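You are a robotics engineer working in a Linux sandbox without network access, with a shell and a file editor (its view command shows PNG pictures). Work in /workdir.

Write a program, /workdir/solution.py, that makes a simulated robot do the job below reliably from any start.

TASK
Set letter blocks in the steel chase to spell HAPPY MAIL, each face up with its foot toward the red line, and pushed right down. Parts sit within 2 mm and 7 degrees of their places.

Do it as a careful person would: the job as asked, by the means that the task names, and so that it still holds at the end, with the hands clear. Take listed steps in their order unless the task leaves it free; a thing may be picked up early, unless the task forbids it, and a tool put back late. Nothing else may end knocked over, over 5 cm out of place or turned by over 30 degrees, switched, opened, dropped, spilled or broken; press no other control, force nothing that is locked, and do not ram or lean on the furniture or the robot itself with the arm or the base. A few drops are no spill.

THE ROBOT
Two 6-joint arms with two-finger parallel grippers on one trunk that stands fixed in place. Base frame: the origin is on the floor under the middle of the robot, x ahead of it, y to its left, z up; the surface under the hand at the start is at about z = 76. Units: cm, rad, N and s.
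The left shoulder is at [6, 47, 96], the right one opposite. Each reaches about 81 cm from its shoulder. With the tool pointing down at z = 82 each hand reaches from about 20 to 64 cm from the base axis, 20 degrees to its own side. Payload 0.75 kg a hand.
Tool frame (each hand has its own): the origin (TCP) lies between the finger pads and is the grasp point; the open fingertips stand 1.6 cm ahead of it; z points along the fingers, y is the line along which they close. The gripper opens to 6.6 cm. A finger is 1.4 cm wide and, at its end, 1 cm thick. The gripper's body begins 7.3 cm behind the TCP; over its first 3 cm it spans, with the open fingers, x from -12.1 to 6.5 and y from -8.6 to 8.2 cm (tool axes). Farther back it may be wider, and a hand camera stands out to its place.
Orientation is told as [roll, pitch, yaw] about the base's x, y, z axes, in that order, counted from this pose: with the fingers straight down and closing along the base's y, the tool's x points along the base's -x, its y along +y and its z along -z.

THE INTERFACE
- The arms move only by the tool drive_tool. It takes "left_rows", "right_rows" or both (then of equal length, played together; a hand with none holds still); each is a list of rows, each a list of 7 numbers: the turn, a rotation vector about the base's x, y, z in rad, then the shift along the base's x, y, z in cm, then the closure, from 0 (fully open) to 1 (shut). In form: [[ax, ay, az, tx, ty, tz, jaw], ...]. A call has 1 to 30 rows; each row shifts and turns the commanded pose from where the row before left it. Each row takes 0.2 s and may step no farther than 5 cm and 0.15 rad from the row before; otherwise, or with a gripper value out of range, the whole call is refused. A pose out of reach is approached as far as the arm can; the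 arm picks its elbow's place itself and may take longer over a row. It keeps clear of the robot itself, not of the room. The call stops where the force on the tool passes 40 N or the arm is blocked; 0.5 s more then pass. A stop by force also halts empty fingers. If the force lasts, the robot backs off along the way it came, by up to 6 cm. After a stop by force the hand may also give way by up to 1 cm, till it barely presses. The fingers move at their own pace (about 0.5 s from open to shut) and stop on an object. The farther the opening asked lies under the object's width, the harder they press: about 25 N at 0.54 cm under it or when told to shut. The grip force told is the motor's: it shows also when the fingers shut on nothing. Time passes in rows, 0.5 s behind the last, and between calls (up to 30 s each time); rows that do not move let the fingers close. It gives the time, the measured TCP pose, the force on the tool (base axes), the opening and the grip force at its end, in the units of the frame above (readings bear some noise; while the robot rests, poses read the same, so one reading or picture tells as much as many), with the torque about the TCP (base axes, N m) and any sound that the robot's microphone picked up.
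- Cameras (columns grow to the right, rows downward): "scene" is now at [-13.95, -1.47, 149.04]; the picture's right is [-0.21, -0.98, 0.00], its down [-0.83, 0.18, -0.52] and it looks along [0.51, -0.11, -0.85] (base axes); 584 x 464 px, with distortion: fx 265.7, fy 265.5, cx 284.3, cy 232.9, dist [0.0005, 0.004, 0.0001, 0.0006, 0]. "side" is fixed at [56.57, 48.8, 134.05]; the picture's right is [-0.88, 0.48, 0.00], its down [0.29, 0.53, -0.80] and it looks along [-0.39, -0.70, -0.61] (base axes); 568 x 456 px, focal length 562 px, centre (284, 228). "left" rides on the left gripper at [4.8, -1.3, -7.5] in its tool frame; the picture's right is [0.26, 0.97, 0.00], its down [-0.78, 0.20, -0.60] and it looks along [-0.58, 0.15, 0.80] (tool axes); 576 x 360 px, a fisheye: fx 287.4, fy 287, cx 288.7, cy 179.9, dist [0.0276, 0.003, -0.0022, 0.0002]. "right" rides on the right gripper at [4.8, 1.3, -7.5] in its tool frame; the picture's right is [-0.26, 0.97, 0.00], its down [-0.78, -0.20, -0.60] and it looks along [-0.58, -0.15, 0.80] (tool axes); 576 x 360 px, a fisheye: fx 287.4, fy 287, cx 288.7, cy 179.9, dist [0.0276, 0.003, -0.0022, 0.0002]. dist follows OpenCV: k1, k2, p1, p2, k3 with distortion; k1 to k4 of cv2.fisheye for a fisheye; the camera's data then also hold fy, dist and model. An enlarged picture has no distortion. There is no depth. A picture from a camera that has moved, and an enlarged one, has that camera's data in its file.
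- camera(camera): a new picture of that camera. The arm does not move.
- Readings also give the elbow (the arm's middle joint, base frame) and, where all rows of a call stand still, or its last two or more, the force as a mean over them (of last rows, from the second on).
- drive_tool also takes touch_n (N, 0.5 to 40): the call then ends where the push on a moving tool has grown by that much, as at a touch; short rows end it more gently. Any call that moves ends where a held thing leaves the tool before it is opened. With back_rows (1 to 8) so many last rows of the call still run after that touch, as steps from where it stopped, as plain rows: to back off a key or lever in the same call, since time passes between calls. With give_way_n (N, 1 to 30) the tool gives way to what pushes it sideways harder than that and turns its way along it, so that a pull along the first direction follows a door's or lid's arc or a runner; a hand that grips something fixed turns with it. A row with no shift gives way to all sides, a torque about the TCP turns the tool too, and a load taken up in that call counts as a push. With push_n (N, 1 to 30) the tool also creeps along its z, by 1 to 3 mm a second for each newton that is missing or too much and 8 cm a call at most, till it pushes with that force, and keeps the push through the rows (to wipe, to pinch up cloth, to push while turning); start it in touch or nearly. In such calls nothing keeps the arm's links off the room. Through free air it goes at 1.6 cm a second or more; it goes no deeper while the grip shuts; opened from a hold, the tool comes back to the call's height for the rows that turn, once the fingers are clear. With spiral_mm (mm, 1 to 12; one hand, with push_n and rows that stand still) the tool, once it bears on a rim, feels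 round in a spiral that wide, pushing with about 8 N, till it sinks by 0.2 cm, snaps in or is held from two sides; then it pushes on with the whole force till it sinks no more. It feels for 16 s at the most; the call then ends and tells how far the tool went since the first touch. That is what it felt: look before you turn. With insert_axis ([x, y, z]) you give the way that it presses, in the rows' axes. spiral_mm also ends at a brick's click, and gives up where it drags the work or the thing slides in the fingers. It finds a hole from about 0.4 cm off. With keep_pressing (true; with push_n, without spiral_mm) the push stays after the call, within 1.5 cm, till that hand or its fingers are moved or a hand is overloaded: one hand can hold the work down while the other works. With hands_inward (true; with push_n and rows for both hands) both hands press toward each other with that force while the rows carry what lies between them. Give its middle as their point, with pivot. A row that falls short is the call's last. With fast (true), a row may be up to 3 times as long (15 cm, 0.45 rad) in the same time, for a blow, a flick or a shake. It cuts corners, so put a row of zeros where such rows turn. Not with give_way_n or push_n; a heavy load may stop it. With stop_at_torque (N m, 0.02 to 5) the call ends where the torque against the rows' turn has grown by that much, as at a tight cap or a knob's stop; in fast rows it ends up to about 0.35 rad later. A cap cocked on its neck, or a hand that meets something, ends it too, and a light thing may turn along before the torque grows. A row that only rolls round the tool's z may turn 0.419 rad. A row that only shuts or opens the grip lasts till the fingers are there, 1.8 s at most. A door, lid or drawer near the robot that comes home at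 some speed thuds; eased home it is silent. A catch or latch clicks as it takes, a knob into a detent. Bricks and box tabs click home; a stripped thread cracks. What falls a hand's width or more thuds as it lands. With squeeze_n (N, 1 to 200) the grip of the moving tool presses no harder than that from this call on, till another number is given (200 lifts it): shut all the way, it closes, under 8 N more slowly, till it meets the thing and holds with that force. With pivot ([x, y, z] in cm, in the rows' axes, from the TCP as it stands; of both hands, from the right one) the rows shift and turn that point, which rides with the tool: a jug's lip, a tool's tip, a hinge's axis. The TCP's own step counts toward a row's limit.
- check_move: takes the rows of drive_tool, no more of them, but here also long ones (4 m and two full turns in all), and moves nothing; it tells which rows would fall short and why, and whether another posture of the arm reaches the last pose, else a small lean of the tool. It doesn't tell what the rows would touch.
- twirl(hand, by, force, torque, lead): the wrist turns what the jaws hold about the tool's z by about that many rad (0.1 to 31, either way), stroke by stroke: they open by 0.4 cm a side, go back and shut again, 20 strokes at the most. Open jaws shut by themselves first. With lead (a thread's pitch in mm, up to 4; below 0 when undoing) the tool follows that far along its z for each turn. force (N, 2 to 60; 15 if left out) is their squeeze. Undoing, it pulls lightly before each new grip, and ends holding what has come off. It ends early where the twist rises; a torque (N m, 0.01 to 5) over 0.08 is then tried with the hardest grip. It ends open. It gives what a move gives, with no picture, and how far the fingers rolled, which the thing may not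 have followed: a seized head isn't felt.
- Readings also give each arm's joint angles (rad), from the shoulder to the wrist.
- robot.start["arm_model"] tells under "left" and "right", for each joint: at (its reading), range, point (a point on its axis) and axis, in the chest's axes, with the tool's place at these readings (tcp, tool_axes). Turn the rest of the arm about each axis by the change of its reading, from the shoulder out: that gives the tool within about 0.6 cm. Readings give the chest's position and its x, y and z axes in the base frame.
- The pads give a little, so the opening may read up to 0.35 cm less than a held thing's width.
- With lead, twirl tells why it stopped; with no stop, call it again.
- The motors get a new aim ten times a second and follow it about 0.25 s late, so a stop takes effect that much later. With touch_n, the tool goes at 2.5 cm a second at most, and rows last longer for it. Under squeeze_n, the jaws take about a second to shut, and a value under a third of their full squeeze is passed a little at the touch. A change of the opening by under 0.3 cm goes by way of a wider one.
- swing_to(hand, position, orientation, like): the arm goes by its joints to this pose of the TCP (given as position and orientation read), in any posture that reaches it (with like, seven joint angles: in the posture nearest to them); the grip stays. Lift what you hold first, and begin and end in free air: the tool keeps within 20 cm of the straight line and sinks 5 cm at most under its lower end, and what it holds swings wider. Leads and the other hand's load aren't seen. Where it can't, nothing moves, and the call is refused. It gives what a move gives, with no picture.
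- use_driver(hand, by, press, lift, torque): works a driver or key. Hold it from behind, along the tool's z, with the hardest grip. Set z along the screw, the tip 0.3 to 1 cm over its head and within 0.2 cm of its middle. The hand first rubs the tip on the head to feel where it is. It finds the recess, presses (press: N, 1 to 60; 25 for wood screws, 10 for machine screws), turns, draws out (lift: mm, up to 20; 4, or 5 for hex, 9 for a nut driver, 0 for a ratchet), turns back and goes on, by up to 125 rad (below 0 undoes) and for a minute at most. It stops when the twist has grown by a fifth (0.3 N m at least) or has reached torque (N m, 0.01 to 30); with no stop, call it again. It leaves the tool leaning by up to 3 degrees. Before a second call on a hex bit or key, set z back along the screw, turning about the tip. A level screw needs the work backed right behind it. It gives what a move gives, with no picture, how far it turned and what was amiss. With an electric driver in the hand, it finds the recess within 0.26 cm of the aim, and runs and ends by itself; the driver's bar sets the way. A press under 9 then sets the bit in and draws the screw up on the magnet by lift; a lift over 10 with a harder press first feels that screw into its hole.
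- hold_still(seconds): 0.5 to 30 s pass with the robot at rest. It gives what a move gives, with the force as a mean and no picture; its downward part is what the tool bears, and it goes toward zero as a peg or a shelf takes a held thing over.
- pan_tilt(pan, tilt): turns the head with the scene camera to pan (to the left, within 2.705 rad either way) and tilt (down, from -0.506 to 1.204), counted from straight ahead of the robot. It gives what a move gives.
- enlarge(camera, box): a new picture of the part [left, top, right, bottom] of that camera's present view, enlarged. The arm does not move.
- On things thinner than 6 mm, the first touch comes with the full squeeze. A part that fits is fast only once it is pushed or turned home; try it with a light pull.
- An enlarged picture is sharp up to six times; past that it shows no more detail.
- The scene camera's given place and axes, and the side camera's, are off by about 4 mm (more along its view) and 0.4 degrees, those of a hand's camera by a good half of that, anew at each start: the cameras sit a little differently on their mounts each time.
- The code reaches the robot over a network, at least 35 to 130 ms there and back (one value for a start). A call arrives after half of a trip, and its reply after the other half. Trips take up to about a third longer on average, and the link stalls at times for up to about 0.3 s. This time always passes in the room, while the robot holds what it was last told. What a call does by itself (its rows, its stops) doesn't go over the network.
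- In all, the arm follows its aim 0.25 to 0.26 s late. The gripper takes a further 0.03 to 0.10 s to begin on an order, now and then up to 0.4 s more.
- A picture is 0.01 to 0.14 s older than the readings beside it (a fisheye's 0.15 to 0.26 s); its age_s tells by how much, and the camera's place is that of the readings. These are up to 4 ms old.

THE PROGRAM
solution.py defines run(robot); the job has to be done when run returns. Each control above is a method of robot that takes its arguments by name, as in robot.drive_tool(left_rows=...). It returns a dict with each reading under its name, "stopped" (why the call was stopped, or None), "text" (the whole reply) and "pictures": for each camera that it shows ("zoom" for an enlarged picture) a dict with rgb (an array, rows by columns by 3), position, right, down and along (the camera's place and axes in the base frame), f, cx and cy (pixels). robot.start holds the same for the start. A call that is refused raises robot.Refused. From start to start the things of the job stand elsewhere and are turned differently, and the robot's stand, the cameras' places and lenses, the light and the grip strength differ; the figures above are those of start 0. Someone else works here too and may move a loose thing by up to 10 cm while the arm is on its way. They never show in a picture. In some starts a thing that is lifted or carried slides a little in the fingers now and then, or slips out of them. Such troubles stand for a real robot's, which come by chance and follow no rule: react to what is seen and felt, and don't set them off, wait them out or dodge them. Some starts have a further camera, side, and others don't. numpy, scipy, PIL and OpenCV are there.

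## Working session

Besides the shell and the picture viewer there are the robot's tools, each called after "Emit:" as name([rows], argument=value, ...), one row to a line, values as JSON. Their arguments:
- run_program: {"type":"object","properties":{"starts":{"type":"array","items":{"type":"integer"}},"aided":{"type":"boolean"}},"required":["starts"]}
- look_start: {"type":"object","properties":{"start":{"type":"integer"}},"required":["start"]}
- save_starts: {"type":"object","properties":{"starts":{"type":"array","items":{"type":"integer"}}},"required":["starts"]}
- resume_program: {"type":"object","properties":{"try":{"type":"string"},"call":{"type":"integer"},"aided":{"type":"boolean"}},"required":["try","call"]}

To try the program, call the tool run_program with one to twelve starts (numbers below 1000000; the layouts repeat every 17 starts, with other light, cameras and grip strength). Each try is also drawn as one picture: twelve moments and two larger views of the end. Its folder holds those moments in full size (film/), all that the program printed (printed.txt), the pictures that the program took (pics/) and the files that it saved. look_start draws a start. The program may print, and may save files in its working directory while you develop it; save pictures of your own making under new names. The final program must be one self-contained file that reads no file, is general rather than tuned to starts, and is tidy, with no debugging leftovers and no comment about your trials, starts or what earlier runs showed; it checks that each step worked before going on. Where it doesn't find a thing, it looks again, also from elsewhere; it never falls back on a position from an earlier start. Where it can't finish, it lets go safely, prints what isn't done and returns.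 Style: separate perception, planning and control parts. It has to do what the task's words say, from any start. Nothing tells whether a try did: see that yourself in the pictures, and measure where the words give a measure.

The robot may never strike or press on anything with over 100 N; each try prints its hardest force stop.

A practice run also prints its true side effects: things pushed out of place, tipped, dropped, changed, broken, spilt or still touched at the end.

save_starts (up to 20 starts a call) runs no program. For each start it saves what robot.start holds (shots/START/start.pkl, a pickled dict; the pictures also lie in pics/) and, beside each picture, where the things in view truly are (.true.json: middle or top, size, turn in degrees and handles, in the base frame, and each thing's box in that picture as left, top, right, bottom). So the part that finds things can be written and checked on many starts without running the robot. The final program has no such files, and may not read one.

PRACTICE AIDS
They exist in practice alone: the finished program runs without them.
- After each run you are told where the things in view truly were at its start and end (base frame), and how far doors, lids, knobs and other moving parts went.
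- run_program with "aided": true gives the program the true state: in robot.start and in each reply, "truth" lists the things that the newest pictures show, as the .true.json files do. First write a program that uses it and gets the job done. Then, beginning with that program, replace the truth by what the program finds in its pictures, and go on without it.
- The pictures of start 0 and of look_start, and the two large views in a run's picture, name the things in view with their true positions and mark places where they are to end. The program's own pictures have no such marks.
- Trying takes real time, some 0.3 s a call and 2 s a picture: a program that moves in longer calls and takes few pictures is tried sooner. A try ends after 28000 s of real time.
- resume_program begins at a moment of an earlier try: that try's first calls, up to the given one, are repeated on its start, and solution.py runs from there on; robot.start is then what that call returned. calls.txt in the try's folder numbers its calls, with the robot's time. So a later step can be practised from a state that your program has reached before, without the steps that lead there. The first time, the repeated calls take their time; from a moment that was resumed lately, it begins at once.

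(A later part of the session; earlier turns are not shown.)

```bash
cd /workdir && cat src/d_survey.py src/e_handeye.py
```

```text
# ======================================================================
# Perception: the table as the head's camera shows it
# ======================================================================

@dataclass
class Scene:
    chase: np.ndarray
    tray: np.ndarray
    loose: list
    placed: dict

    def floor(self, point):
        """The height of what a block at this point stands on."""
        if self.tray is not None and within(self.tray, TRAY_HALF, point):
            return TABLE_Z + TRAY_FLOOR
        return TABLE_Z + CHASE_HEIGHT * within(self.chase, CHASE_HALF, point)

    def recall(self, earlier):
        """Takes over the set blocks that are now hidden, and which way round those that haven't moved stand."""
        for slot, block in earlier.placed.items():
            if slot not in self.placed and any(within(block.pose, (1.9, 3.5), b.pose[:3, 3]) for b in self.loose):
                self.placed[slot] = block
                self.loose = [b for b in self.loose if not within(block.pose, (1, 1), b.pose[:3, 3])]
        known = [block for block in earlier.loose + list(earlier.placed.values()) if block.foot_known]
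        for block, old in itertools.product(self.loose + list(self.placed.values()), known):
            turn = wrap(heading(block.pose) - heading(old.pose))
            if (not block.foot_known and block.letter == old.letter and abs(np.sin(turn)) < 0.3
                    and within(old.pose, (0.6, 0.6), block.pose[:3, 3])):
                block.pose = block.pose @ frame(turn=np.pi * (abs(turn) > 2) * Z)
                block.foot_known = True


def within(pose, half, point):
    return bool((np.abs(carry(inverse(pose), point)[:2]) < half).all())


def zoom_boxes(view, count=3):
    """Overlapping parts of a picture that together cover the work area."""
    corners = box_corners(WORK_AREA[:2], WORK_AREA[2:], [TABLE_Z + BLOCK_HEIGHT])
    pixels = view.project(carry(inverse(view.pose), corners))
    (left, top), (right, bottom) = np.maximum(pixels.min(0), 0), np.minimum(pixels.max(0), view.rgb.shape[1::-1])
    width = (right - left) / (count - 0.3)
    return [[int(x), int(top), int(x + width), int(bottom)] for x in np.linspace(left, right - width, count)]


class Plan:
    """The work area redrawn from straight above, true to scale at one height."""

    STEP = 0.08

    def __init__(self, views, height):
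        self.height = height
        self.origin = np.array(WORK_AREA[::2])
        points = grid(np.arange(*WORK_AREA[:2], self.STEP), np.arange(*WORK_AREA[2:], self.STEP)) + height * Z
        self.rgb = np.full(points.shape, 100, np.float32)
        for view in views:
            colours, shown = view.colours(carry(inverse(view.pose), points))
            self.rgb[shown] = colours[shown]

    def read(self, image, points):
        return sample(image, (points[..., :2] - self.origin) / self.STEP)

    def find_plate(self, half, drawings, near=None):
        """The pose at which (feature, drawing) pairs of a large flat thing match best, and that match."""
        if near is None:
            step, centre, reach, yaws = 0.3, np.mean(np.reshape(WORK_AREA, (2, 2)), 1), 32.0, np.arange(-180, 180, 3)
        else:
            step, centre, reach, yaws = 0.08, near[:2, 3], 1.0, np.degrees(heading(near)) + np.arange(-3, 3.1, 0.25)
        images = [gaussian_filter(feature(self.rgb), 0.7 * step / self.STEP) for feature, _ in drawings]
        own = grid(*[step * np.arange(-round(h / step), round(h / step) + 1) for h in half])
        templates = [cv2.GaussianBlur(draw(own).astype(np.float32), (0, 0), 0.7) for _, draw in drawings]
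        field = grid(*[step * np.arange(-round((h + reach) / step), round((h + reach) / step) + 1) for h in half])
        best = (None, -1)
        for yaw in np.radians(yaws):
            points = carry(frame((*centre, self.height), yaw * Z), field)
            match = np.mean([steady_match(self.read(image, points), template)
                             for image, template in zip(images, templates)], 0)
            row, column = np.unravel_index(match.argmax(), match.shape)
            if match.max() > best[1]:
                best = (frame(points[row + len(own) // 2, column + own.shape[1] // 2], yaw * Z), match.max())
        return best

    def find_chase(self):
        def bare_steel(rgb):
            return brightness(rgb) - 4 * warmth(rgb)

        pockets, line = (bare_steel, lambda points: -CHASE.hollow(points)), (redness, CHASE.red)
        rough, match = self.find_plate((CHASE_HALF[0], 1.9), [pockets, line])
        lettering = (brightness, lambda points: -CHASE.print.ink(points))
        return self.find_plate(CHASE_HALF, [lettering, line], rough)[0] if match > 0.4 else None

    def find_tray(self):
        half, board = np.add(TRAY_HALF, 1.5), (warmth, lambda points: (np.abs(points[..., :2]) < TRAY_HALF).all(-1))
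        tray, match = self.find_plate(half, [board], self.find_plate(half, [board])[0])
        return tray if match > 0.5 else None

    def ink_spots(self):
        """Places where something dark and narrow lies on wood."""
        light = gaussian_filter(self.rgb @ DARK_TO_LIGHT.astype(np.float32), 0.7)
        closed = cv2.morphologyEx(light, cv2.MORPH_CLOSE, np.ones((11, 11)))
        ink = gaussian_filter(np.maximum(1 - light / (closed + 5) - 0.25, 0), 0.5 / self.STEP)
        wood = gaussian_filter(warmth(self.rgb), 0.5 / self.STEP)
        rows, columns = np.nonzero((ink == cv2.dilate(ink, np.ones((15, 15)))) & (ink > 0.045) & (wood > 0.02))
        return np.c_[columns, rows] * self.STEP + self.origin

    def find_letters(self, likely_spots):
        """The letters that face up, as (match, letter, pose), the surest first."""
        image, wood = gaussian_filter(brightness(self.rgb), 0.5), warmth(self.rgb)
        face = LetterShape.FACE
        drawings = np.array([shape.bare for shape in LETTERS.values()])
        drawings = unit(drawings - drawings.mean(1, keepdims=True))
        found = []
        for spot in np.vstack([likely_spots, self.ink_spots()]):
            yaws = np.radians(np.arange(0, 360, 10))
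            for shifts in (np.linspace(-0.72, 0.72, 13), np.linspace(-0.12, 0.12, 7)):
                tried = box_corners(spot[0] + shifts, spot[1] + shifts, yaws)
                points = (tried[:, 0] + 1j * tried[:, 1])[:, None] + np.outer(np.exp(1j * tried[:, 2]), face @ [1, 1j, 0])
                seen = self.read(image, np.stack([points.real, points.imag], -1))
                match = unit(seen - seen.mean(1, keepdims=True)) @ drawings.T
                best, letter = np.unravel_index(match.argmax(), match.shape)
                spot, yaws = tried[best, :2], tried[best, 2] + np.radians(np.arange(-8, 9, 2))
            pose = frame((*spot, self.height), tried[best, 2] * Z)
            name = list(LETTERS)[letter]
            contrast = np.polyfit(LETTERS[name].bare, seen[best], 1)[0]
            bare = self.read(wood, carry(pose, face))[drawings[letter] > 0]
            if match.max() > 0.8 and contrast > 0.68 and np.median(bare) > 0.05:
                found.append((match.max(), name, pose))
        return sorted(found, key=lambda item: -item[0])


def steady_match(image, template):
    """Correlation with a template at each place; low where the image is nearly even."""
    match = cv2.matchTemplate(image, template, cv2.TM_CCOEFF_NORMED)
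    product = cv2.matchTemplate(image, template, cv2.TM_CCOEFF) / template.size / template.std()
    return np.where(product > 0.003, match, 0)


def read_scene(views):
    """The chase, the tray and the blocks in the head camera's pictures; None without the chase."""
    chase = Plan(views, TABLE_Z + CHASE_HEIGHT).find_chase()
    if chase is None:
        return None
    scene = Scene(chase, Plan(views, TABLE_Z + TRAY_FLOOR).find_tray(), [], {})
    eye = views[0].pose[:3, 3]
    blocks = []
    seats = [(chase @ seat(slot))[:2, 3] for slot in POCKET_X]
    for _, letter, pose in Plan(views, TABLE_Z + TRAY_FLOOR + BLOCK_HEIGHT).find_letters(seats):
        if all(np.linalg.norm(pose[:2, 3] - b.pose[:2, 3]) > 1.7 for b in blocks):
            blocks.append(Block(letter, pose, foot_known=letter not in "HI"))
    for block in blocks:
        slots = [slot for slot in POCKET_X if within(chase @ seat(slot), (0.35, 0.35), block.pose[:3, 3])]
        if slots:
            scene.placed[slots[0]] = block
        else:
            ray = block.pose[:3, 3] - eye
            block.pose[:3, 3] = eye + ray * (scene.floor(block.pose[:3, 3]) + BLOCK_HEIGHT - eye[2]) / ray[2]
            scene.loose.append(block)
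    return scene



# ======================================================================
# Perception: what a hand's camera shows
# ======================================================================

class HandEye:
    """Where a hand truly is, learnt from how known things look from it.

    The errors of the readings are six joint offsets, the sag of two joints, a shift of the
    whole arm, and a small rest that changes as the hand moves.
    """

    REST = variances(0.1, 0.006)

    def __init__(self, chain, start, side):
        reading = tool_reading(start, side)
        self.chain = chain
        self.told_mount = inverse(View(start["pictures"][side]).pose) @ reading
        self.mount = self.told_mount
        self.reading = reading
        self.errors = np.zeros(17)
        self.spread = np.diag(np.r_[[0.035] * 6, [3e-4] * 2, [0.9, 0.9, 0.5], np.sqrt(np.diag(self.REST))] ** 2)
        self.narrow(self.slopes(reading, self.true_pose(reading)), np.linalg.inv(variances(1.2, 0.07)), 0)

    def true_pose(self, reading, errors=None):
        errors = self.errors if errors is None else errors
        q = self.chain.solve(reading)
        elbow, wrist = self.chain.reach(q)
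        sag = [0, errors[6] * wrist, errors[7] * (wrist - elbow), 0, 0, 0]
        change = inverse(self.chain.pose(q)) @ self.chain.pose(q + errors[:6] + sag)
        return nudged(frame(errors[8:11]) @ reading @ change, errors[11:])

    def reading_for(self, pose, rounds=4):
        reading = pose
        for _ in range(rounds):
            reading = pose @ inverse(self.true_pose(reading)) @ reading
        return reading

    def slopes(self, reading, pose):
        """How the pose of a thing, as seen from the hand, changes with each error."""
        seen = inverse(self.true_pose(reading)) @ pose
        return np.transpose([step_to(seen, inverse(self.true_pose(reading, self.errors + change)) @ pose) / 1e-5
                             for change in 1e-5 * np.eye(len(self.errors))])

    def narrow(self, slopes, information, other_spread):
        spread = slopes @ self.spread @ slopes.T + other_spread
        weight = np.linalg.solve(information @ spread + np.eye(6), information)
        self.spread = self.spread - self.spread @ slopes.T @ weight @ slopes @ self.spread
        self.spread = (self.spread + self.spread.T) / 2

    def loosen(self, shift):
        """Allows for the things having been measured anew."""
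        self.spread[8:10, 8:10] += shift ** 2 * np.eye(2)

    def follow(self, reading):
        """Lets the rest fade with the way that the hand has gone."""
        step = step_to(self.reading, reading)
        kept = np.exp(-np.linalg.norm(step[:3]) / 15 - np.linalg.norm(step[3:]))
        fading = np.r_[np.ones(11), np.full(6, kept)]
        self.errors, self.spread = self.errors * fading, self.spread * np.outer(fading, fading)
        self.spread[11:, 11:] += (1 - kept ** 2) * self.REST
        self.reading = reading

    def find_fingers(self, view, opening):
        """Measures how the camera sits on the hand; False where the fingers don't show well."""
        fingers, spread = FingersShape(opening), variances(0.3, 0)
        guess, _ = search(view, fingers.patterns(inverse(self.told_mount)[:3, 3]), self.told_mount, spread)
        sighting = fit(view, fingers, self.told_mount, spread, guess, 0.1)
        if sighting.support > 0.6:
            self.mount = sighting.pose
        return sighting.support > 0.6

    def in_camera(self, pose):
        return self.mount @ inverse(self.true_pose(self.reading)) @ pose

    def cover_blocks(self, view, blocks):
        for block in blocks:
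            corners = carry(self.in_camera(block.pose), BLOCK_CORNERS * 1.03)
            if corners[:, 2].min() > 1:
                view.cover(corners)

    def sight(self, view, shape, pose, doubt, bias):
        """Learns from a thing believed to be within the doubt of the pose; gives its pose, or None if not seen."""
        prior, slopes = self.in_camera(pose), self.slopes(self.reading, pose)
        spread = slopes @ self.spread @ slopes.T + doubt + bias
        sighting = recognise(view, shape, prior, spread)
        if sighting is None:
            return None
        surprise = np.linalg.solve(spread, step_to(prior, sighting.pose))
        self.errors = self.errors + self.spread @ slopes.T @ surprise
        self.narrow(slopes, sighting.information, doubt + bias)
        return nudged(pose, doubt @ surprise)

    def sight_chase(self, view, chase):
        below = inverse(self.in_camera(chase)) @ self.mount
        bias = variances((0.01, 0.01, 0.03), (0.025, 0.008, 0.002), below[:3, 3] * [1, 1, 0])
        return self.sight(view, CHASE, chase, np.zeros((6, 6)), bias) is not None

    def sight_block(self, view, block, doubt=variances((0.15, 0.15, 0.02), (0, 0, 0.04))):
        bias = variances((0.01, 0.01, 0.06), (0.02, 0.02, 0.003))
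        pose = self.sight(view, LETTERS[block.letter], block.pose, doubt, bias)
        if pose is not None:
            block.pose = pose
        return pose is not None

    def measure_hold(self, view, letter, hold):
        """The tool's pose in the frame of the block that it holds, or None; the block is then marked as hiding."""
        order = slice(None) if abs(hold[1, 1]) > 0.7 else [1, 0, 2]
        for slide, swing in ((0.2, 0.1), (0.5, 0.35), (0.9, 0.6)):
            spread = variances(np.array([slide, 0.06, slide])[order], np.array([0.025, swing, 0.025])[order], -0.6 * Z)
            sighting = recognise(view, LETTERS[letter], self.mount @ inverse(hold), spread)
            if sighting is not None:
                view.cover(carry(sighting.pose, BLOCK_CORNERS * 1.03))
                return inverse(sighting.pose) @ self.mount
        return None

    def faces_foot(self, view, block):
        """Whether the block's foot, which bears a small letter, lies where it is believed to; None if not seen."""
        pose = self.in_camera(block.pose)
        side = np.sign(inverse(pose)[1, 3])
        wall = grid(*[np.linspace(-0.65, 0.65, 27)] * 2)[..., [0, 2, 1]] + [0, side * BLOCK_HALF, -1.15]
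        colours, shown = view.colours(carry(pose, wall))
        if shown.mean() < 0.9:
            return None
        dark, light = np.percentile(colours[shown] @ DARK_TO_LIGHT, [4, 70])
        return (dark < 0.68 * light) == (side < 0)
```

```bash
cd /workdir && cat src/f_planning.py src/g_control.py
```

```text
# ======================================================================
# Planning
# ======================================================================

LEANS = np.radians([0, -7, 7, -14, 14, -22, 22])
FINGER_HALF_WIDTH, FINGER_THICKNESS = 0.9, 0.9
RELAY_COST = 3.5


@dataclass
class Grip:
    """A way to hold a block. At an even quarter the fingers lie on its head and its foot."""
    quarter: int
    lean: float
    depth: float = 1.05
    opening: float = 3.0

    @property
    def hold(self):
        """The tool's pose in the block's frame."""
        tips = frame((0.5 * abs(np.sin(self.lean)) - self.depth) * Z, self.quarter * np.pi / 2 * Z)
        return tips @ FINGERS_DOWN @ frame(turn=self.lean * Y) @ frame((-FINGERTIP_X, 0, -FINGERTIP_Z))

    def room(self, pose, points):
        """The least level distance from the open fingers, at a block with that pose, to the points."""
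        local = np.abs(carry(inverse(pose @ frame(turn=self.quarter * np.pi / 2 * Z)), points)[:, :2])
        finger = np.array([FINGER_HALF_WIDTH + abs(self.lean), FINGER_THICKNESS / 2])
        outside = np.abs(local - [0, (self.opening + FINGER_THICKNESS) / 2]) - finger
        return np.min(np.linalg.norm(np.maximum(outside, 0), axis=1) + np.minimum(outside.max(1), 0), initial=9.0)


@dataclass
class Transfer:
    """One block taken by one hand to a pocket or, with no slot, to the chase's margin."""
    cost: float
    side: str
    block: Block
    grip: Grip
    goal: np.ndarray
    slot: int = None


def outline_points(pose, half):
    return carry(pose, along_outlines([rectangle(0, 0, *half)], 0.2)[0])


class Planner:
    """Chooses blocks, hands and grips for a scene."""

    def __init__(self, scene, eyes):
        self.scene, self.eyes = scene, eyes

    def strain(self, side, pose):
        """What it costs a hand to be at a pose; infinite out of reach."""
        chain = self.eyes[side].chain
        if chain.stretch(pose) > 0.99:
            return np.inf
        reading = self.eyes[side].reading_for(pose, rounds=1)
        q, stretch = chain.solve(reading), chain.stretch(reading)
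        if stretch > 0.965 or (q < chain.limits[:, 0] + 0.15).any() or (q > chain.limits[:, 1] - 0.15).any():
            return np.inf
        return max(0, stretch - 0.9) ** 2 * 400

    def others(self, block):
        """Points on the outlines of all the other blocks."""
        blocks = [b for b in self.scene.loose + list(self.scene.placed.values()) if b is not block]
        return np.vstack([np.zeros((0, 3))] + [outline_points(b.pose, (BLOCK_HALF, BLOCK_HALF)) for b in blocks])

    def grips(self, block, quarters):
        """The ways to take a block up, as (cost, side, grip)."""
        scene, others = self.scene, self.others(block)
        ledges = [outline_points(scene.chase, CHASE_HALF)]
        if scene.tray is not None:
            ledges.append(outline_points(scene.tray, TRAY_HALF))
        for quarter, lean in itertools.product(quarters, LEANS):
            grip = Grip(quarter, lean)
            if grip.room(block.pose, others) < 0.3:
                grip.opening = 2.6
            if grip.room(block.pose, np.vstack(ledges)) < 0.5:
                grip.depth = min(grip.depth, block.pose[2, 3] - (TABLE_Z + CHASE_HEIGHT + 0.15))
            crowding = max(0, 0.3 - grip.room(block.pose, others))
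            cost = 12 * lean ** 2 + (3.0 - grip.opening) + 60 * crowding ** 2
            for side in self.eyes:
                strain = self.strain(side, raised(block.pose @ grip.hold, 1.5))
                if strain < np.inf:
                    yield cost + strain, side, grip

    def best(self, block, grips, goal, slot=None):
        """The cheapest of the grips that also reaches the goal, or None."""
        transfers = []
        for cost, side, grip in grips:
            cost += self.strain(side, raised(goal @ grip.hold, 1.5))
            if slot is not None and slot + np.sign(grip.hold[0, 0]) in self.scene.placed:
                cost += 2
            transfers.append(Transfer(cost, side, block, grip, goal, slot))
        return min((t for t in transfers if t.cost < np.inf), key=lambda t: t.cost, default=None)

    def direct(self, block, slot):
        return self.best(block, self.grips(block, (0, 2)), self.scene.chase @ seat(slot), slot)

    def relay(self, block, slot):
        """A transfer to the chase's margin, from where the block can go on to the slot; its cost is that of both."""
        grips, others = list(self.grips(block, range(4))), self.others(block)
        rest = Planner(replace(self.scene, loose=[b for b in self.scene.loose if b is not block]), self.eyes)
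        transfers = []
        for place, quarter in itertools.product(range(len(TEXT)), range(4)):
            goal = self.scene.chase @ stand(place, quarter)
            if np.min(np.linalg.norm((others - goal[:3, 3])[:, :2], axis=1), initial=9.0) < 1.3:
                continue
            first = self.best(block, [option for option in grips if option[2].room(goal, others) > 0.25], goal)
            second = first and rest.direct(Block(block.letter, goal), slot)
            if second:
                transfers.append(replace(first, cost=first.cost + second.cost + RELAY_COST))
        return min(transfers, key=lambda t: t.cost, default=None)

    def next_transfer(self):
        """What to move next, from left to right as far as possible; None where nothing can be."""
        empty = [slot for slot in POCKET_X if slot not in self.scene.placed]
        for slot in empty:
            slots = [slot] + [s for s in empty if TEXT[s] == TEXT[slot] and s != slot]
            blocks = [b for b in self.scene.loose if b.letter == TEXT[slot]]
            if not blocks:
                continue
            options = {(block, s): self.direct(block, s) for block in blocks for s in slots}
            block = min(itertools.permutations(blocks), key=lambda order: sum(
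                options[pair].cost if options[pair] else 10 for pair in zip(order, slots)))[0]
            transfer = options[block, slot]
            if transfer is None or transfer.cost > RELAY_COST:
                transfer = min(filter(None, [transfer, self.relay(block, slot)]), key=lambda t: t.cost, default=None)
            if transfer:
                return transfer
        return None

    def foot_lookouts(self, block):
        """Hands and tool poses from which the block's head or foot can be seen, the best first."""
        lookouts = []
        for side, quarter, lean in itertools.product(self.eyes, range(4), LEANS):
            tool = raised(Grip(quarter, lean).hold, 4.0)
            aside = (tool @ inverse(self.eyes[side].mount))[1, 3]
            pose = block.pose @ frame((np.sign(aside) * 7.0 - aside) * Y) @ tool
            lookouts.append((self.strain(side, pose) + 12 * lean ** 2 + 0.5 * (quarter % 2 == 0), side, pose))
        return [(side, pose) for cost, side, pose in sorted(lookouts, key=lambda item: item[0]) if cost < np.inf]


# ======================================================================
# Control: one arm
# ======================================================================

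TRAVEL_Z = TABLE_Z + TRAY_FLOOR + BLOCK_HEIGHT + 4.5


class Setback(Exception):
    """A step did not work as meant."""


class Arm:
    """Moves a hand to true poses, making up for the friction and the sag of its joints."""

    # How far a joint's aim has to lie from it while it moves back or forth; the shoulder's lag grows with the reach.
    BACK_LAG = np.array([-2.3, -3.0, -13.5, -3.5, -4.0, -3.0]) / 1000
    FORTH_LAG = np.array([2.3, -4.0, 2.0, 3.5, 4.0, 3.0]) / 1000
    BACK_LAG_PER_CM = np.array([0, -0.85, 0, 0, 0, 0]) / 1000
    LEAST_MOVE = np.array([0.4, 0.5, 0.8, 1.5, 1.5, 3.0]) / 1000
    LENS_BOX = [170, 0, 410, 200]

    def __init__(self, robot, side):
        self.robot, self.side = robot, side
        self.chain = Chain(robot.start, side)
        self.eye = HandEye(self.chain, robot.start, side)
        self.rest = frame((32, 45 * np.sign(self.chain.shoulder[1]), 104)) @ FINGERS_DOWN
        self.trim = np.zeros((2, 6))
        self.aim, self.jaw, self.hold = None, 0.0, None
        self.note(robot.start)

    def note(self, reply):
        self.reading, self.opening = tool_reading(reply, self.side), reply[self.side + "_opening"]
        return reply

    @property
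    def pose(self):
        return self.eye.true_pose(self.reading)

    @property
    def held(self):
        """The pose of the block in the fingers."""
        return self.pose @ inverse(self.hold)

    def swing(self, reading):
        """Goes through free air to a pose as read, which also makes the aim known."""
        angles = Rotation.from_matrix((reading @ FINGERS_DOWN)[:3, :3]).as_euler("xyz")
        reply = self.note(self.robot.swing_to(hand=self.side, position=reading[:3, 3].tolist(),
                                              orientation=angles.tolist(),
                                              like=self.chain.as_told(self.chain.solve(reading)).tolist()))
        self.aim = None if reply["stopped"] else reading

    def play(self, steps):
        """Plays turn-and-shift steps of any length, and lets the arm come to rest."""
        rows = []
        for step in steps + [np.zeros(6)] * 2:
            parts = int(max(np.linalg.norm(step[:3]) / 0.145, np.linalg.norm(step[3:]) / 4.8)) + 1
            rows += [[*(np.array(step) / parts).tolist(), self.jaw]] * parts
        for first in range(0, len(rows), 30):
            reply = self.note(self.robot.drive_tool(**{self.side + "_rows": rows[first:first + 30]}))
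            if reply["stopped"]:
                self.aim = None
                raise Setback(f"the {self.side} hand was stopped: {reply['stopped']}")

    def lag(self, q, ways):
        """The lead that joints need to move back (-1) or forth (1), or to stay where they are (0)."""
        back = self.BACK_LAG + self.BACK_LAG_PER_CM * self.chain.reach(q)[1] + self.trim[0]
        forth = self.FORTH_LAG + self.trim[1]
        return (forth + back) / 2 + ways * (forth - back) / 2

    def drive(self, goal, pace=2.5, free=True):
        """Goes straight to a pose as read, about pace cm a row; in free air it learns from what it misses."""
        start, end = self.chain.solve(self.reading), self.chain.solve(goal)
        shift = goal[:3, 3] - self.reading[:3, 3]
        count = int(max(np.linalg.norm(shift) / pace, np.abs(end - start).max() / 0.11)) + 1
        path = [start]
        for share in (1 - np.cos(np.linspace(0, np.pi, count + 1)[1:])) / 2:
            reading = self.chain.pose(start + share * (end - start))
            reading[:3, 3] = self.reading[:3, 3] + share * shift
            path.append(self.chain.solve(reading))
        ways = np.sign(np.diff(path, axis=0)) * (np.ptp(path, axis=0) > self.LEAST_MOVE)
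        aims = [self.aim] + [self.chain.pose(q + self.lag(q, way)) for q, way in zip(path[1:], ways)]
        self.aim = aims[-1]
        self.play([np.r_[turn_of(new @ inverse(old)), (new - old)[:3, 3]] for old, new in zip(aims, aims[1:])])
        if free and np.linalg.norm((goal - self.reading)[:3, 3]) < 0.45:
            missed = np.clip(end - self.chain.solve(self.reading), -0.006, 0.006)
            self.trim += 0.12 * missed * [ways[-1] < 0, ways[-1] > 0]

    def go(self, pose, pace=2.5, free=True):
        goal = self.eye.reading_for(pose)
        if self.chain.stretch(goal) > 0.992:
            raise Setback(f"a pose is out of the {self.side} hand's reach")
        self.drive(goal, pace, free)

    def settle(self, pose, tolerance, leeway=0.22):
        """Corrects the hand until it is over the pose to within the tolerance, and within the leeway of its height."""
        for slack in np.linspace(1, 2, 8):
            now = self.pose
            off = (pose - now)[:3, 3]
            turned = np.linalg.norm(step_to(now, pose)[3:]) > 0.012 * slack
            if np.linalg.norm(off[:2]) < tolerance * slack and abs(off[2]) < leeway and not turned:
                return
            goal = (pose if turned else now).copy()
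            goal[:3, 3] = pose[:3, 3] - np.clip(off[2], -leeway / 2, leeway / 2) * Z
            self.go(goal)
        if np.linalg.norm((pose - self.pose)[:3, 3]) > 0.6:
            raise Setback(f"something is in the {self.side} hand's way")

    def lower(self, pose):
        """Sinks slowly toward a pose; gives how far above it the hand was held up."""
        self.go(pose, pace=0.35, free=False)
        return (self.pose - pose)[2, 3]

    def release(self, opening):
        """Stops pressing and opens the fingers."""
        self.go(self.pose, free=False)
        self.set_opening(opening)

    def rise(self, height):
        """Goes up until the tool is at least at that height, drawing in where the reach demands it."""
        if self.aim is None:
            self.play([[0, 0, 0, 0, 0, 1.2]] * 4)
            self.swing(raised(self.reading, 1.0))
        if self.aim is None:
            raise Setback(f"the {self.side} hand is not free")
        if self.pose[2, 3] < height - 0.3:
            goal = raised(self.reading, height - self.pose[2, 3])
            while self.chain.stretch(goal) > 0.985:
                goal[:2, 3] += 0.2 * unit((self.chain.shoulder - goal[:3, 3])[:2])
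            self.drive(goal, pace=1.2)

    def travel(self, pose, height):
        """Goes to a pose by a way on which the tool stays at least at that height."""
        self.rise(height)
        self.go(raised(pose, max(0, height - pose[2, 3])))
        if pose[2, 3] < height:
            self.go(pose, pace=1.0)

    def park(self):
        if np.linalg.norm((self.reading - self.rest)[:3, 3]) > 3 or self.aim is None:
            self.rise(TRAVEL_Z)
            self.rise(94)
            self.swing(self.rest)

    def set_opening(self, opening):
        self.jaw = 1 - opening / FULL_OPENING
        self.play([])

    def holds_block(self):
        return self.jaw == 1 and 1.55 < self.opening < 2.25

    def look(self, enlarged=True):
        """What the hand's camera sees, with the fingers marked as hiding."""
        if enlarged:
            view = View(self.robot.enlarge(camera=self.side, box=self.LENS_BOX)["pictures"]["zoom"])
        else:
            view = View(self.robot.camera(camera=self.side)["pictures"][self.side])
        self.eye.follow(self.reading)
        for body in FingersShape(max(self.opening, 2 * BLOCK_HALF * self.holds_block())).bodies():
            view.cover(carry(self.eye.mount, body))
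        return view
```

```bash
cd /workdir && cat src/h_job.py
```

```text
# ======================================================================
# Control: the job
# ======================================================================

MOST_LEAN = np.radians(30)
MOST_ROUNDS, MOST_TRANSFERS = 6, 40


class Job:
    def __init__(self, robot):
        self.robot = robot
        self.arms = {side: Arm(robot, side) for side in ("left", "right")}
        self.eyes = {side: arm.eye for side, arm in self.arms.items()}
        self.calibrated = set()
        self.scene = None
        self.transfers = 0

    def missing(self):
        placed = self.scene.placed if self.scene else {}
        return [slot for slot in POCKET_X if slot not in placed or not self.sits_right(slot)]

    def sits_right(self, slot):
        block = self.scene.placed[slot]
        turn = heading(block.pose) - heading(self.scene.chase)
        return block.letter == TEXT[slot] and abs(wrap(turn) if block.foot_known else np.sin(turn)) < 0.3

    def run(self):
        for _ in range(MOST_ROUNDS):
            try:
                self.survey()
                if not self.missing():
                    return
                self.work()
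            except (Setback, self.robot.Refused) as setback:
                print("Looking again:", setback)

    def survey(self):
        """Clears the view and reads the table anew."""
        for arm in self.arms.values():
            arm.park()
        self.robot.pan_tilt(pan=0, tilt=0.98)
        wide = View(self.robot.camera(camera="scene")["pictures"]["scene"])
        scene = read_scene([View(self.robot.enlarge(camera="scene", box=box)["pictures"]["zoom"])
                            for box in zoom_boxes(wide)])
        if scene is None:
            raise Setback("the chase was not found")
        if self.scene:
            scene.recall(self.scene)
        for eye in self.eyes.values():
            eye.loosen(0.1)
        self.scene = scene

    def work(self):
        while self.missing() and self.transfers < MOST_TRANSFERS:
            transfer = Planner(self.scene, self.eyes).next_transfer()
            if transfer is None:
                raise Setback("no block can be taken to its pocket")
            if not transfer.block.foot_known:
                self.find_foot(transfer.block)
            elif transfer.side not in self.calibrated:
                self.take_up(transfer.side)
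            else:
                self.transfers += 1
                self.carry_out(transfer)

    def take_up(self, side):
        """The arm, with the other one out of its way and its errors known."""
        for other, arm in self.arms.items():
            if other != side:
                arm.park()
        if side not in self.calibrated:
            self.calibrate(self.arms[side])
            self.calibrated.add(side)
        return self.arms[side]

    def calibrate(self, arm):
        """Finds the fingers in the hand's camera, and then the hand from two looks at the chase."""
        start = self.robot.start
        if not arm.eye.find_fingers(View(start["pictures"][arm.side]), start[arm.side + "_opening"]):
            raise Setback(f"the {arm.side} fingers were not found")
        toward = np.sign(arm.chain.shoulder[1] - self.scene.chase[1, 3])
        spot = self.scene.chase[:3, 3] + [0, 4 * toward, 0]
        spot[1] = toward * max(toward * spot[1], 0)
        arm.set_opening(FULL_OPENING)
        for height, yaw, enlarged in ((11, 0, False), (8, -0.6 * toward, False), (7, -1.2 * toward, True)):
            arm.travel(frame(spot + height * Z, yaw * Z) @ FINGERS_DOWN, TRAVEL_Z)
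            self.find_chase(arm, arm.look(enlarged))

    def find_chase(self, arm, view, held=None):
        blocks = self.scene.loose + list(self.scene.placed.values())
        arm.eye.cover_blocks(view, [block for block in blocks if block is not held])
        if not arm.eye.sight_chase(view, self.scene.chase):
            raise Setback("the chase is not where it was")

    def find_foot(self, block):
        """Looks at a side of a block whose letter reads the same upside down."""
        for side, pose in Planner(self.scene, self.eyes).foot_lookouts(block)[:4]:
            arm = self.take_up(side)
            arm.travel(pose, TRAVEL_Z)
            arm.set_opening(FULL_OPENING)
            view = arm.look(enlarged=True)
            if not arm.eye.sight_block(view, block):
                raise Setback(f"{block.letter} is not where it was")
            as_believed = arm.eye.faces_foot(view, block)
            if as_believed is not None:
                block.pose = block.pose @ frame(turn=np.pi * (not as_believed) * Z)
                block.foot_known = True
                return
        raise Setback(f"the foot of {block.letter} was not seen")

    def carry_out(self, transfer):
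        arm, block, grip = self.take_up(transfer.side), transfer.block, transfer.grip
        try:
            self.pick(arm, block, grip)
            if transfer.slot is None:
                self.stand_on_margin(arm, block, transfer.goal)
            else:
                self.insert(arm, block, transfer.goal)
            arm.release(grip.opening)
        except (Setback, self.robot.Refused):
            self.let_go(arm, block, grip)
            raise
        block.pose = transfer.goal
        self.check_placed(arm, block)
        if transfer.slot is not None:
            self.scene.loose.remove(block)
            self.scene.placed[transfer.slot] = block

    def pick(self, arm, block, grip):
        arm.travel(raised(block.pose @ grip.hold, 3.2), TRAVEL_Z)
        arm.set_opening(grip.opening)
        for _ in range(3):
            if not arm.eye.sight_block(arm.look(), block):
                raise Setback(f"{block.letter} is not where it was")
            hover = raised(block.pose @ grip.hold, 3.2)
            if np.linalg.norm((hover - arm.pose)[:3, 3]) < 0.5:
                break
            arm.go(hover)
        grasp = block.pose @ grip.hold
        arm.go(raised(grasp, 1.6), pace=0.8)
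        arm.settle(raised(grasp, 1.6), 0.1, leeway=0.35)
        if arm.lower(raised(grasp, 0.1)) > 0.45:
            raise Setback(f"the fingers did not get down beside {block.letter}")
        arm.settle(grasp, 0.15, leeway=0.15)
        arm.set_opening(0)
        arm.hold = inverse(block.pose) @ arm.pose
        arm.hold[:3, :3] = grip.hold[:3, :3]
        arm.hold[:3, 3] -= arm.hold[:3, 1] * (arm.hold[:3, 1] @ arm.hold[:3, 3])
        if not arm.holds_block():
            raise Setback(f"{block.letter} is not between the fingers")

    def check_hold(self, arm, block):
        """Measures the held block and the chase in one picture."""
        view = arm.look()
        hold = arm.eye.measure_hold(view, block.letter, arm.hold) if arm.holds_block() else None
        if hold is None:
            raise Setback(f"{block.letter} is not in the fingers as it was")
        arm.hold = hold
        self.find_chase(arm, view, block)

    def hover_over(self, arm, block, pose, tolerance):
        """Brings the held block from above to just over a pose."""
        if tilt(arm.hold @ FINGERS_DOWN) > MOST_LEAN:
            raise Setback(f"{block.letter} has turned in the fingers")
        arm.go(raised(pose, 0.75) @ arm.hold, pace=0.6)
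        arm.settle(raised(pose, 0.7) @ arm.hold, 0.15)
        self.check_hold(arm, block)
        arm.settle(raised(pose, 0.5) @ arm.hold, tolerance)

    def stand_on_margin(self, arm, block, goal):
        arm.travel(raised(goal, 2.0) @ arm.hold, TRAVEL_Z + 0.3)
        self.check_hold(arm, block)
        self.hover_over(arm, block, goal, 0.08)
        if self.touch_down(arm, goal @ arm.hold) > 0.5:
            raise Setback(f"something is under {block.letter}")

    def insert(self, arm, block, goal):
        """Tries the pocket's mouth lightly, and pushes the block right down once it has entered."""
        mouth, aside = raised(goal, POCKET_DEPTH), np.zeros(3)
        arm.travel(raised(mouth, 2.0) @ arm.hold, TRAVEL_Z + 0.3)
        self.check_hold(arm, block)
        for _ in range(6):
            self.hover_over(arm, block, mouth @ frame(aside), 0.04)
            arm.lower(mouth @ frame(aside - 0.55 * Z) @ arm.hold)
            self.check_hold(arm, block)
            off = carry(inverse(mouth) @ arm.held, -BLOCK_HEIGHT * Z) + BLOCK_HEIGHT * Z
            if off[2] + 2 * np.abs(off[:2]).max() < -0.1 and tilt(arm.held) < 0.1:
                arm.lower(goal @ frame(off * [0.5, 0.5, 0] - 0.4 * Z) @ arm.hold)
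                self.check_hold(arm, block)
                if (arm.held - goal)[2, 3] < 0.4 and tilt(arm.held) < 0.1:
                    return
            aside[:2] = np.clip(aside[:2] - 0.7 * off[:2], -0.13, 0.13)
            arm.go(raised(arm.pose, (mouth - arm.held)[2, 3] + 1.2), pace=0.6)
            self.check_hold(arm, block)
        raise Setback(f"{block.letter} did not go into its pocket")

    @staticmethod
    def touch_down(arm, pose):
        """Lowers the held block until it stands; gives how far above the pose that is."""
        for depth in (0.3, 0.6, 0.9):
            if arm.lower(raised(pose, -depth)) > 0.3:
                break
        return (arm.pose - pose)[2, 3]

    def check_placed(self, arm, block):
        arm.go(raised(arm.pose, 2.5), pace=0.6)
        seen = Block(block.letter, block.pose)
        found = arm.eye.sight_block(arm.look(), seen, variances((0.1, 0.1, 0.3), 0.05))
        if not found or np.linalg.norm((seen.pose - block.pose)[:3, 3]) > 0.45 or tilt(seen.pose) > 0.1:
            raise Setback(f"{block.letter} is not as it was put")

    def let_go(self, arm, block, grip):
        """Frees the hand, putting a block that it still holds back where it came from."""
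        if arm.holds_block():
            tool = block.pose @ grip.hold
            centre = -BLOCK_HEIGHT / 2 * Z
            tool[:3, 3] += carry(block.pose, centre) - carry(tool @ inverse(arm.hold), centre)
            arm.travel(raised(tool, 1.0), TRAVEL_Z + 0.5)
            arm.settle(raised(tool, 1.0), 0.12)
            self.touch_down(arm, tool)
            arm.release(grip.opening)
        else:
            arm.set_opening(grip.opening)
        arm.rise(TRAVEL_Z)


def run(robot):
    job = Job(robot)
    job.run()
    for arm in job.arms.values():
        arm.park()
    missing = job.missing()
    print("Not set: " + ", ".join(f"{TEXT[slot]} in place {slot + 1}" for slot in missing) if missing else "Done.")
```

```bash
cd /workdir && cat dev/wrap.py dev/hooks.py dev/lib.py dev/sum.py dev/pics.py; ls dev runs | head -120
```

```text
# ---- development wrapper ----
_run = run
def run(robot):
    import pickle, time, traceback
    np.set_printoptions(precision=2, suppress=True, linewidth=220)
    calls = []; out = open('diag.txt', 'w')
    def say(*a): print('[%d]' % len(calls), *a, file=out, flush=True)
    def strip(r):
        r = dict(r); r['pictures'] = {k: {a: b for a, b in p.items() if a != 'rgb'} for k, p in r.get('pictures', {}).items()}; return r
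    class Proxy:
        Refused = robot.Refused; start = robot.start
        def __getattr__(self, name):
            def call(**kw):
                r = getattr(robot, name)(**kw); calls.append((name, kw, strip(r)))
                if r.get('stopped'): say('STOP', r['stopped'], r['text'][:200])
                return r
            return call
    exec(HOOKS, globals(), {'say': say})
    try: _run(Proxy())
    except Exception: traceback.print_exc(); say(traceback.format_exc())
    finally: pickle.dump((strip(robot.start), calls), open('log.pkl', 'wb'))
def install(say):
    import sys
    G=globals(); G['sys']=sys; G['print']=(lambda p:lambda *a,**k:(p(*a,**k),k or say('PRINT',*a)))(print)
    def hook(cls,name,after=None,before=None):
        f=getattr(cls,name) if cls else G[name]
        def g(*a,**k):
            b=before(*a,**k) if before else None
            r=f(*a,**k)
            if after: after(r,b,*a,**k)
            return r
        if cls: setattr(cls,name,g)
        else: G[name]=g
    mm=lambda s:np.r_[s[:3]*10,np.degrees(s[3:])]
    last={}
    hook(None,'search',lambda r,b,*a,**k:last.update(match=r[1]))
    def fitted(r,b,view,shape,prior,spread,*a):
        n=[k for k,v in LETTERS.items() if v is shape] or [type(shape).__name__[:5]]
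        say('   fit',n[0],'match %.2f sup %.2f'%(last['match'],r.support),'d',mm(step_to(prior,r.pose)),'sd',mm(np.sqrt(np.diag(spread))))
        if 'FITS' in G:
            import copy; v=copy.copy(view); v.clear=view.clear.astype(np.uint8); v.rgb=last.setdefault(id(view),(view.rgb.astype(np.uint8),view))[0]; view.tag=v.tag=getattr(view,'tag',len(FITS)); last.pop(id(view)); FITS.append((v,shape,prior,r))
    hook(None,'fit',fitted)
    hook(Job,'carry_out',before=lambda j,t:say('TRANSFER',t.block.letter,t.side,t.grip,t.slot,'%.1f'%t.cost,t.block.pose[:3,3]))
    hook(Job,'survey',lambda r,b,j:say('SURVEY chase',j.scene.chase[:3,3],'placed',{s:b.letter for s,b in j.scene.placed.items()},'loose',''.join(b.letter for b in j.scene.loose)))
    hook(Job,'calibrate',lambda r,b,j,a:say('CALIB',a.side,a.eye.errors*np.r_[[57.3]*6,1e3,1e3,[1]*6,[57.3]*3]))
    hook(HandEye,'faces_foot',lambda r,b,*a:say('  foot as believed',r))
    hook(HandEye,'measure_hold',lambda r,b,e,v,l,h:r is not None and say('  hold change',mm(step_to(inverse(h),inverse(r)))))
    hook(HandEye,'sight',lambda r,b,e,v,s,p,*a:r is not None and s is not CHASE and say('  block moved',mm(step_to(p,r))))
    def went(r,b,a,pose,*x,**k):
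        n=a.pose; say('    go',a.side[0],pose[:3,3],'off mm',(n-pose)[:3,3]*10,'deg',np.degrees(turn_of(n@inverse(pose))),'' if k.get('free',True) else 'CONTACT')
    hook(Arm,'go',went)
    hook(Arm,'settle',lambda r,b,a,p,*x,**k:say('  settled',(a.pose-p)[:3,3]*10))
    def checked(r,b,j,a,block):
        h=inverse(j.scene.chase)@a.held; c=carry(h,-BLOCK_HEIGHT*Z); say('  HELD',block.letter,'foot mm',np.array([(c[0]%PITCH-PITCH/2),c[1]-POCKET_Y,c[2]])*10,'tilt %.1f'%np.degrees(tilt(h)),'depth %.2f'%-carry(a.hold,[FINGERTIP_X,0,FINGERTIP_Z])[2])
    hook(Job,'check_hold',checked)
    hook(Job,'let_go',before=lambda *a:say('LET GO',sys.exc_info()[1]))
    hook(Job,'survey',before=lambda *a:say('survey...'))
    hook(Arm,'set_opening',lambda r,b,a,o:say('  opening',o,a.opening))
install(say)
import sys,json,glob,pickle,time,os
from PIL import Image
for f in sorted(glob.glob('/workdir/src/[a-z]_*.py')): exec(compile(open(f).read(),f,'exec'))
np.set_printoptions(precision=3,suppress=True,linewidth=200)
def loadpic(f):
    d=json.load(open(f[:-4]+'.json')); d['rgb']=np.array(Image.open(f).convert('RGB')); return d
def sheet(ims,cols,name='/workdir/pics/a.png',sc=1):
    ims=[Image.fromarray(p if p.dtype==np.uint8 else np.clip(p,0,255).astype(np.uint8)).convert('RGB') for p in ims]
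    ims=[i.resize((int(i.size[0]*sc),int(i.size[1]*sc)),Image.LANCZOS) for i in ims]
    w=max(i.size[0] for i in ims); h=max(i.size[1] for i in ims)
    W=Image.new('RGB',(w*cols,h*((len(ims)+cols-1)//cols)))
    for j,i in enumerate(ims): W.paste(i,((j%cols)*w,(j//cols)*h))
    W.save(name)
def overlay(view,items,gamma=.7,mask=True):
    im=(255*(view.rgb/255.)**gamma).astype(np.uint8).copy()
    if mask:
        e=cv2.morphologyEx(view.clear,cv2.MORPH_GRADIENT,np.ones((2,2)))>0; im[e]=(80,80,255)
    for shape,pose in items:
        P,T,C=shape.edges(inverse(pose)[:3,3]); u=view.project(carry(pose,P))
        for (x,y),c in zip(np.round(u).astype(int),C):
            if 0<=x<im.shape[1]-1 and 0<=y<im.shape[0]-1: im[y:y+2,x:x+2]=(0,255,0) if c.any() else (255,255,0)
    return im
def crop(view,items,centre,half=100,sc=4,gamma=.6):
    x0,y0=(np.array(centre)-half).astype(int); M=np.array([[sc,0,-x0*sc],[0,sc,-y0*sc]],float)
    im=cv2.warpAffine((255*(view.rgb/255.)**gamma).astype(np.uint8),M,(2*half*sc,)*2,flags=cv2.INTER_CUBIC)
    for shape,pose,col in items:
        P,T,C=shape.edges(inverse(pose)[:3,3]); u=(view.project(carry(pose,P))-[x0,y0])*sc
        for x,y in np.round(u).astype(int): cv2.circle(im,(int(x),int(y)),1,col,-1)
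    return im
def asview(d):
    v=View.__new__(View); v.__dict__.update(d); v.rgb=v.rgb.astype(np.float32); v.clear=v.clear.astype(np.float32); return v
import re,sys
for d in sys.argv[1:]:
    L=open(d+'/diag.txt').read().split('\n'); out=[]
    for l in L:
        if 'TRANSFER' in l:
            w=l.split(); m=re.search(r'quarter=(\d), lean=np.float64\((.*?)\).*\) (\w+) ',l); out.append('%s%s>%s%s(%.0f)'%(w[0],w[2],m[3][0],w[3][0],float(m[2])*57.3))
        elif 'CONTACT' in l: out[-1]+='.'
        elif 'STOP' in l: out.append('STOP'+l[:60])
        elif 'PRINT' in l: out.append('\n   !'+l.split('PRINT')[1][15:]+'! ')
    print(d,' '.join(out))
# python3 dev/pics.py run cols scale call... -> sheet of the pictures taken in those calls
exec(open('/workdir/dev/replay.py').read().split('def replay')[0])
R=Fake(sys.argv[1]); ims=[]
for i,(n,k,r) in enumerate(R.calls):
    fs=[R.files.pop(0) for _ in r['pictures']]
    if fs and any(str(i+1)==a or ('-' in a and int(a.split('-')[0])<=i+1<=int(a.split('-')[1])) for a in sys.argv[4:]):
        im=(255*(np.array(Image.open(fs[0]).convert('RGB'))/255)**.7).astype(np.uint8); cv2.putText(im,str(i+1),(5,25),0,.8,(255,0,0),2); ims.append(im)
sheet(ims,int(sys.argv[2]),sc=float(sys.argv[3]))
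dev:
ac.py
an1.py
an2.py
an3.py
an4.py
belief.py
bundle.py
c1.pkl
c1.py
c2.pkl
c2.py
c3.pkl
c3.py
c4.py
cam.py
chase14.pkl
chase14b.pkl
collect.py
e1.py
e2.py
fing.pkl
fing.py
fit0.py
fits.py
gl0.py
gl1.py
gl2.py
glyph.py
h1.pkl
h1.py
h2.py
h3.py
hooks.py
ink.npy
kin.py
lag2.py
lag3.py
lagfit.py
lib.py
p1.py
p2.py
pics.py
replay.py
s1.py
s2.py
s3.py
s4.py
s5.py
simple.py
sum.py
t1.py
t2.py
t3.py
top14.pkl
track.py
util.py
vertex.py
wrap.py
x1.py
x2.py
x3.py

runs:
002_start1
003_start0
004_start0
004_start1
005_start14
006_start22
006_start39
006_start5
007_start0
008_start0
009_start17
009_start19
009_start21
009_start22
009_start23
009_start25
010_start14
011_start14
012_start0
012_start14
012_start5
013_start14
013_start5
014_start103
014_start104
014_start105
014_start106
014_start108
014_start109
014_start110
014_start111
015_start107
015_start112
015_start113
015_start114
015_start115
015_start116
015_start117
015_start118
015_start119
015_start120
015_start125
015_start127
```

```bash
cd /workdir && ls runs/015_start117 runs/015_start117/pics | head -30; cat runs/015_start117/printed.txt | head -20; python3 dev/sum.py runs/015_*; cat dev/replay.py
```

```text
runs/015_start117:
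calls.txt
diag.txt
film
film.png
log.pkl
pics
printed.txt
solution.py

runs/015_start117/pics:
000_left.json
000_left.png
000_right.json
000_right.png
000_scene.json
000_scene.png
000_side.json
000_side.png
009_scene.json
009_scene.png
010_zoom.json
010_zoom.png
011_zoom.json
011_zoom.png
012_zoom.json
012_zoom.png
016_right.json
016_right.png
019_right.json
Done.
runs/015_start107 [21]H>0l(14).... [51]A>1l(0).... [76]P>2l(0).... [116]P>Nr(14).... [139]P>3l(0).... [167]Y>4l(7).... [198]M>6r(0).... [224]A>7r(0) 
   ! A is not where it was!  [238]A>7r(0).... [268]I>8l(14).... [290]L>9l(22).... 
   !! 
runs/015_start112 [21]H>0r(14).... [54]A>1l(0).... [77]P>2l(7).... [109]P>3r(0)..... [155]Y>4r(7).... [182]M>6r(0)..... [219]A>7r(0).... [254]I>8l(22)...... [306]L>Nl(0)... [329]L>9r(0).... 
   !! 
runs/015_start113 [21]H>0l(14).... [44]A>1l(0).... [67]P>2l(0).... [106]P>3r(-7).... [130]Y>4l(7).... [156]M>6r(0).... [185]A>7r(0).... [220]I>8l(7).... [247]L>9l(14).... 
   !! 
runs/015_start114 [21]H>0r(22)..... [73]A>1l(0).... [102]P>2l(7)..... [141]P>3r(0).... [173]Y>4r(-7)..... [206]M>6r(0)...... [251]A>7r(0).... [282]I>Nl(7).... [304]I>8r(0)..... [342]L>Nl(0)... [366]L>9r(0).... 
   !! 
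runs/015_start115 [21]H>0r(0)..... [64]A>1l(0)....... [132]P>2r(0)...... [182]P>3r(7)....... [238]Y>4r(0).... [266]M>6r(0).... [295]A>7r(0).... [325]I>8r(-22)...... [380]L>Nl(0)... [412]L>9r(0).... 
   !! 
runs/015_start116 [21]H>0r(0).... [63]A>1l(0).... [96]P>2r(0).... [125]P>3r(0).... [151]Y>4r(0).... [177]M>6r(0)..... [216]A>7r(0).... [245]I>8r(-22)..... [287]L>Nl(0)... [309]L>9r(0).... 
   !! 
runs/015_start117 [21]H>0r(0).... [54]A>1l(7).... [83]P>2r(0)..... [117]P>3r(0).... [140]Y>4r(0).... [163]M>6r(0)..... [197]A>7r(0).... [227]I>8r(14)..... [266]L>9r(22).... 
   !! 
runs/015_start118 [21]H>0r(7).... [57]A>1l(7).... [87]P>2r(0).... [112]P>3r(0).... [144]Y>4r(0).... [172]M>6r(0).... [202]A>7r(0).... [231]I>8r(-22)...... [279]L>9r(-14)..... 
   !! 
runs/015_start119 [21]H>0r(0).... [64]A>1l(0).... [92]P>2r(7).... [124]P>3r(0).... [147]Y>4r(0).... [174]M>6r(0).... [204]A>7r(0).... [234]I>8r(-22).... [263]L>Nl(0)... [288]L>9r(0).... 
   !! 
runs/015_start120 [21]H>0r(22)..... [69]A>1l(0).... [94]P>2l(14)...... [145]P>3r(0).... [174]Y>4r(-7)..... [210]M>6r(0).... [237]A>7r(0).... [270]I>Nl(14). 
   ! I is not between the fingers!  [291]I>8r(-14).... [317]L>Nl(0)... [343]L>9r(0).... 
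   !! 
runs/015_start125 [21]H>0r(0).... [55]A>1l(-7).... [99]P>2r(7).... [126]P>3r(0)....... [186]Y>4r(0).... [211]M>6r(0).... [237]A>7r(0)..... [276]I>Nl(14).... [298]I>8r(0)..... [339]L>Nl(0)... [363]L>9r(0)........ 
   !! 
runs/015_start127 [21]H>0l(14)..... [62]A>1l(0).... [86]P>2l(0).... [122]P>3r(-7).... [145]Y>4l(0).... [170]M>6r(0).... [199]A>7r(0).... [230]I>8l(14).... [253]L>9l(14).... 
   !! 
exec(open('/workdir/dev/lib.py').read())
FITS=[]
class End(BaseException): pass
class Fake:
    class Refused(Exception): pass
    def __init__(s,d,upto=10**9):
        s.d=d; s.start,s.calls=pickle.load(open(d+'/log.pkl','rb')); s.i=0; s.upto=upto; s.files=sorted([f for f in glob.glob(d+'/pics/*.png') if '/000_' not in f],key=lambda f:int(os.path.basename(f).split('_')[0])); s.fill(s.start,0)
    def fill(s,r,i):
        for k,p in r['pictures'].items(): p['rgb']=np.array(Image.open(s.files.pop(0) if i else f'{s.d}/pics/000_{k}.png').convert('RGB'))
        return r
    def __getattr__(s,name):
        def call(**kw):
            if s.i>=min(len(s.calls),s.upto): raise End
            n,k,r=s.calls[s.i]; s.i+=1
            if n!=name: print('diverged at',s.i,n,name); raise End
            return s.fill(dict(r,pictures={a:dict(b) for a,b in r['pictures'].items()}),s.i)
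        return call
def replay(d,upto=10**9,quiet=False):
    R=Fake(d,upto); np.set_printoptions(precision=2)
    exec(open('/workdir/dev/hooks.py').read(),globals(),{'say':lambda *a:quiet or print('[%d]'%R.i,*a)})
    j=Job(R)
    try: j.run()
    except End: pass
    return j
def show_fits(F,cols=3,sc=1):
    ims=[];last=None
    for v,s,p,r in F:
        if v.tag==last: items.append((s,r.pose)); ims[-1]=overlay(v,items)
        else: items=[(s,r.pose)]; ims.append(overlay(v,items))
        last=v.tag
    sheet(ims,cols,sc=sc)
if __name__=='__main__':
    j=replay(sys.argv[1],int(sys.argv[2]) if len(sys.argv)>2 else 10**9,quiet=True); show_fits(FITS[-int(sys.argv[3]) if len(sys.argv)>3 else -9:])
```

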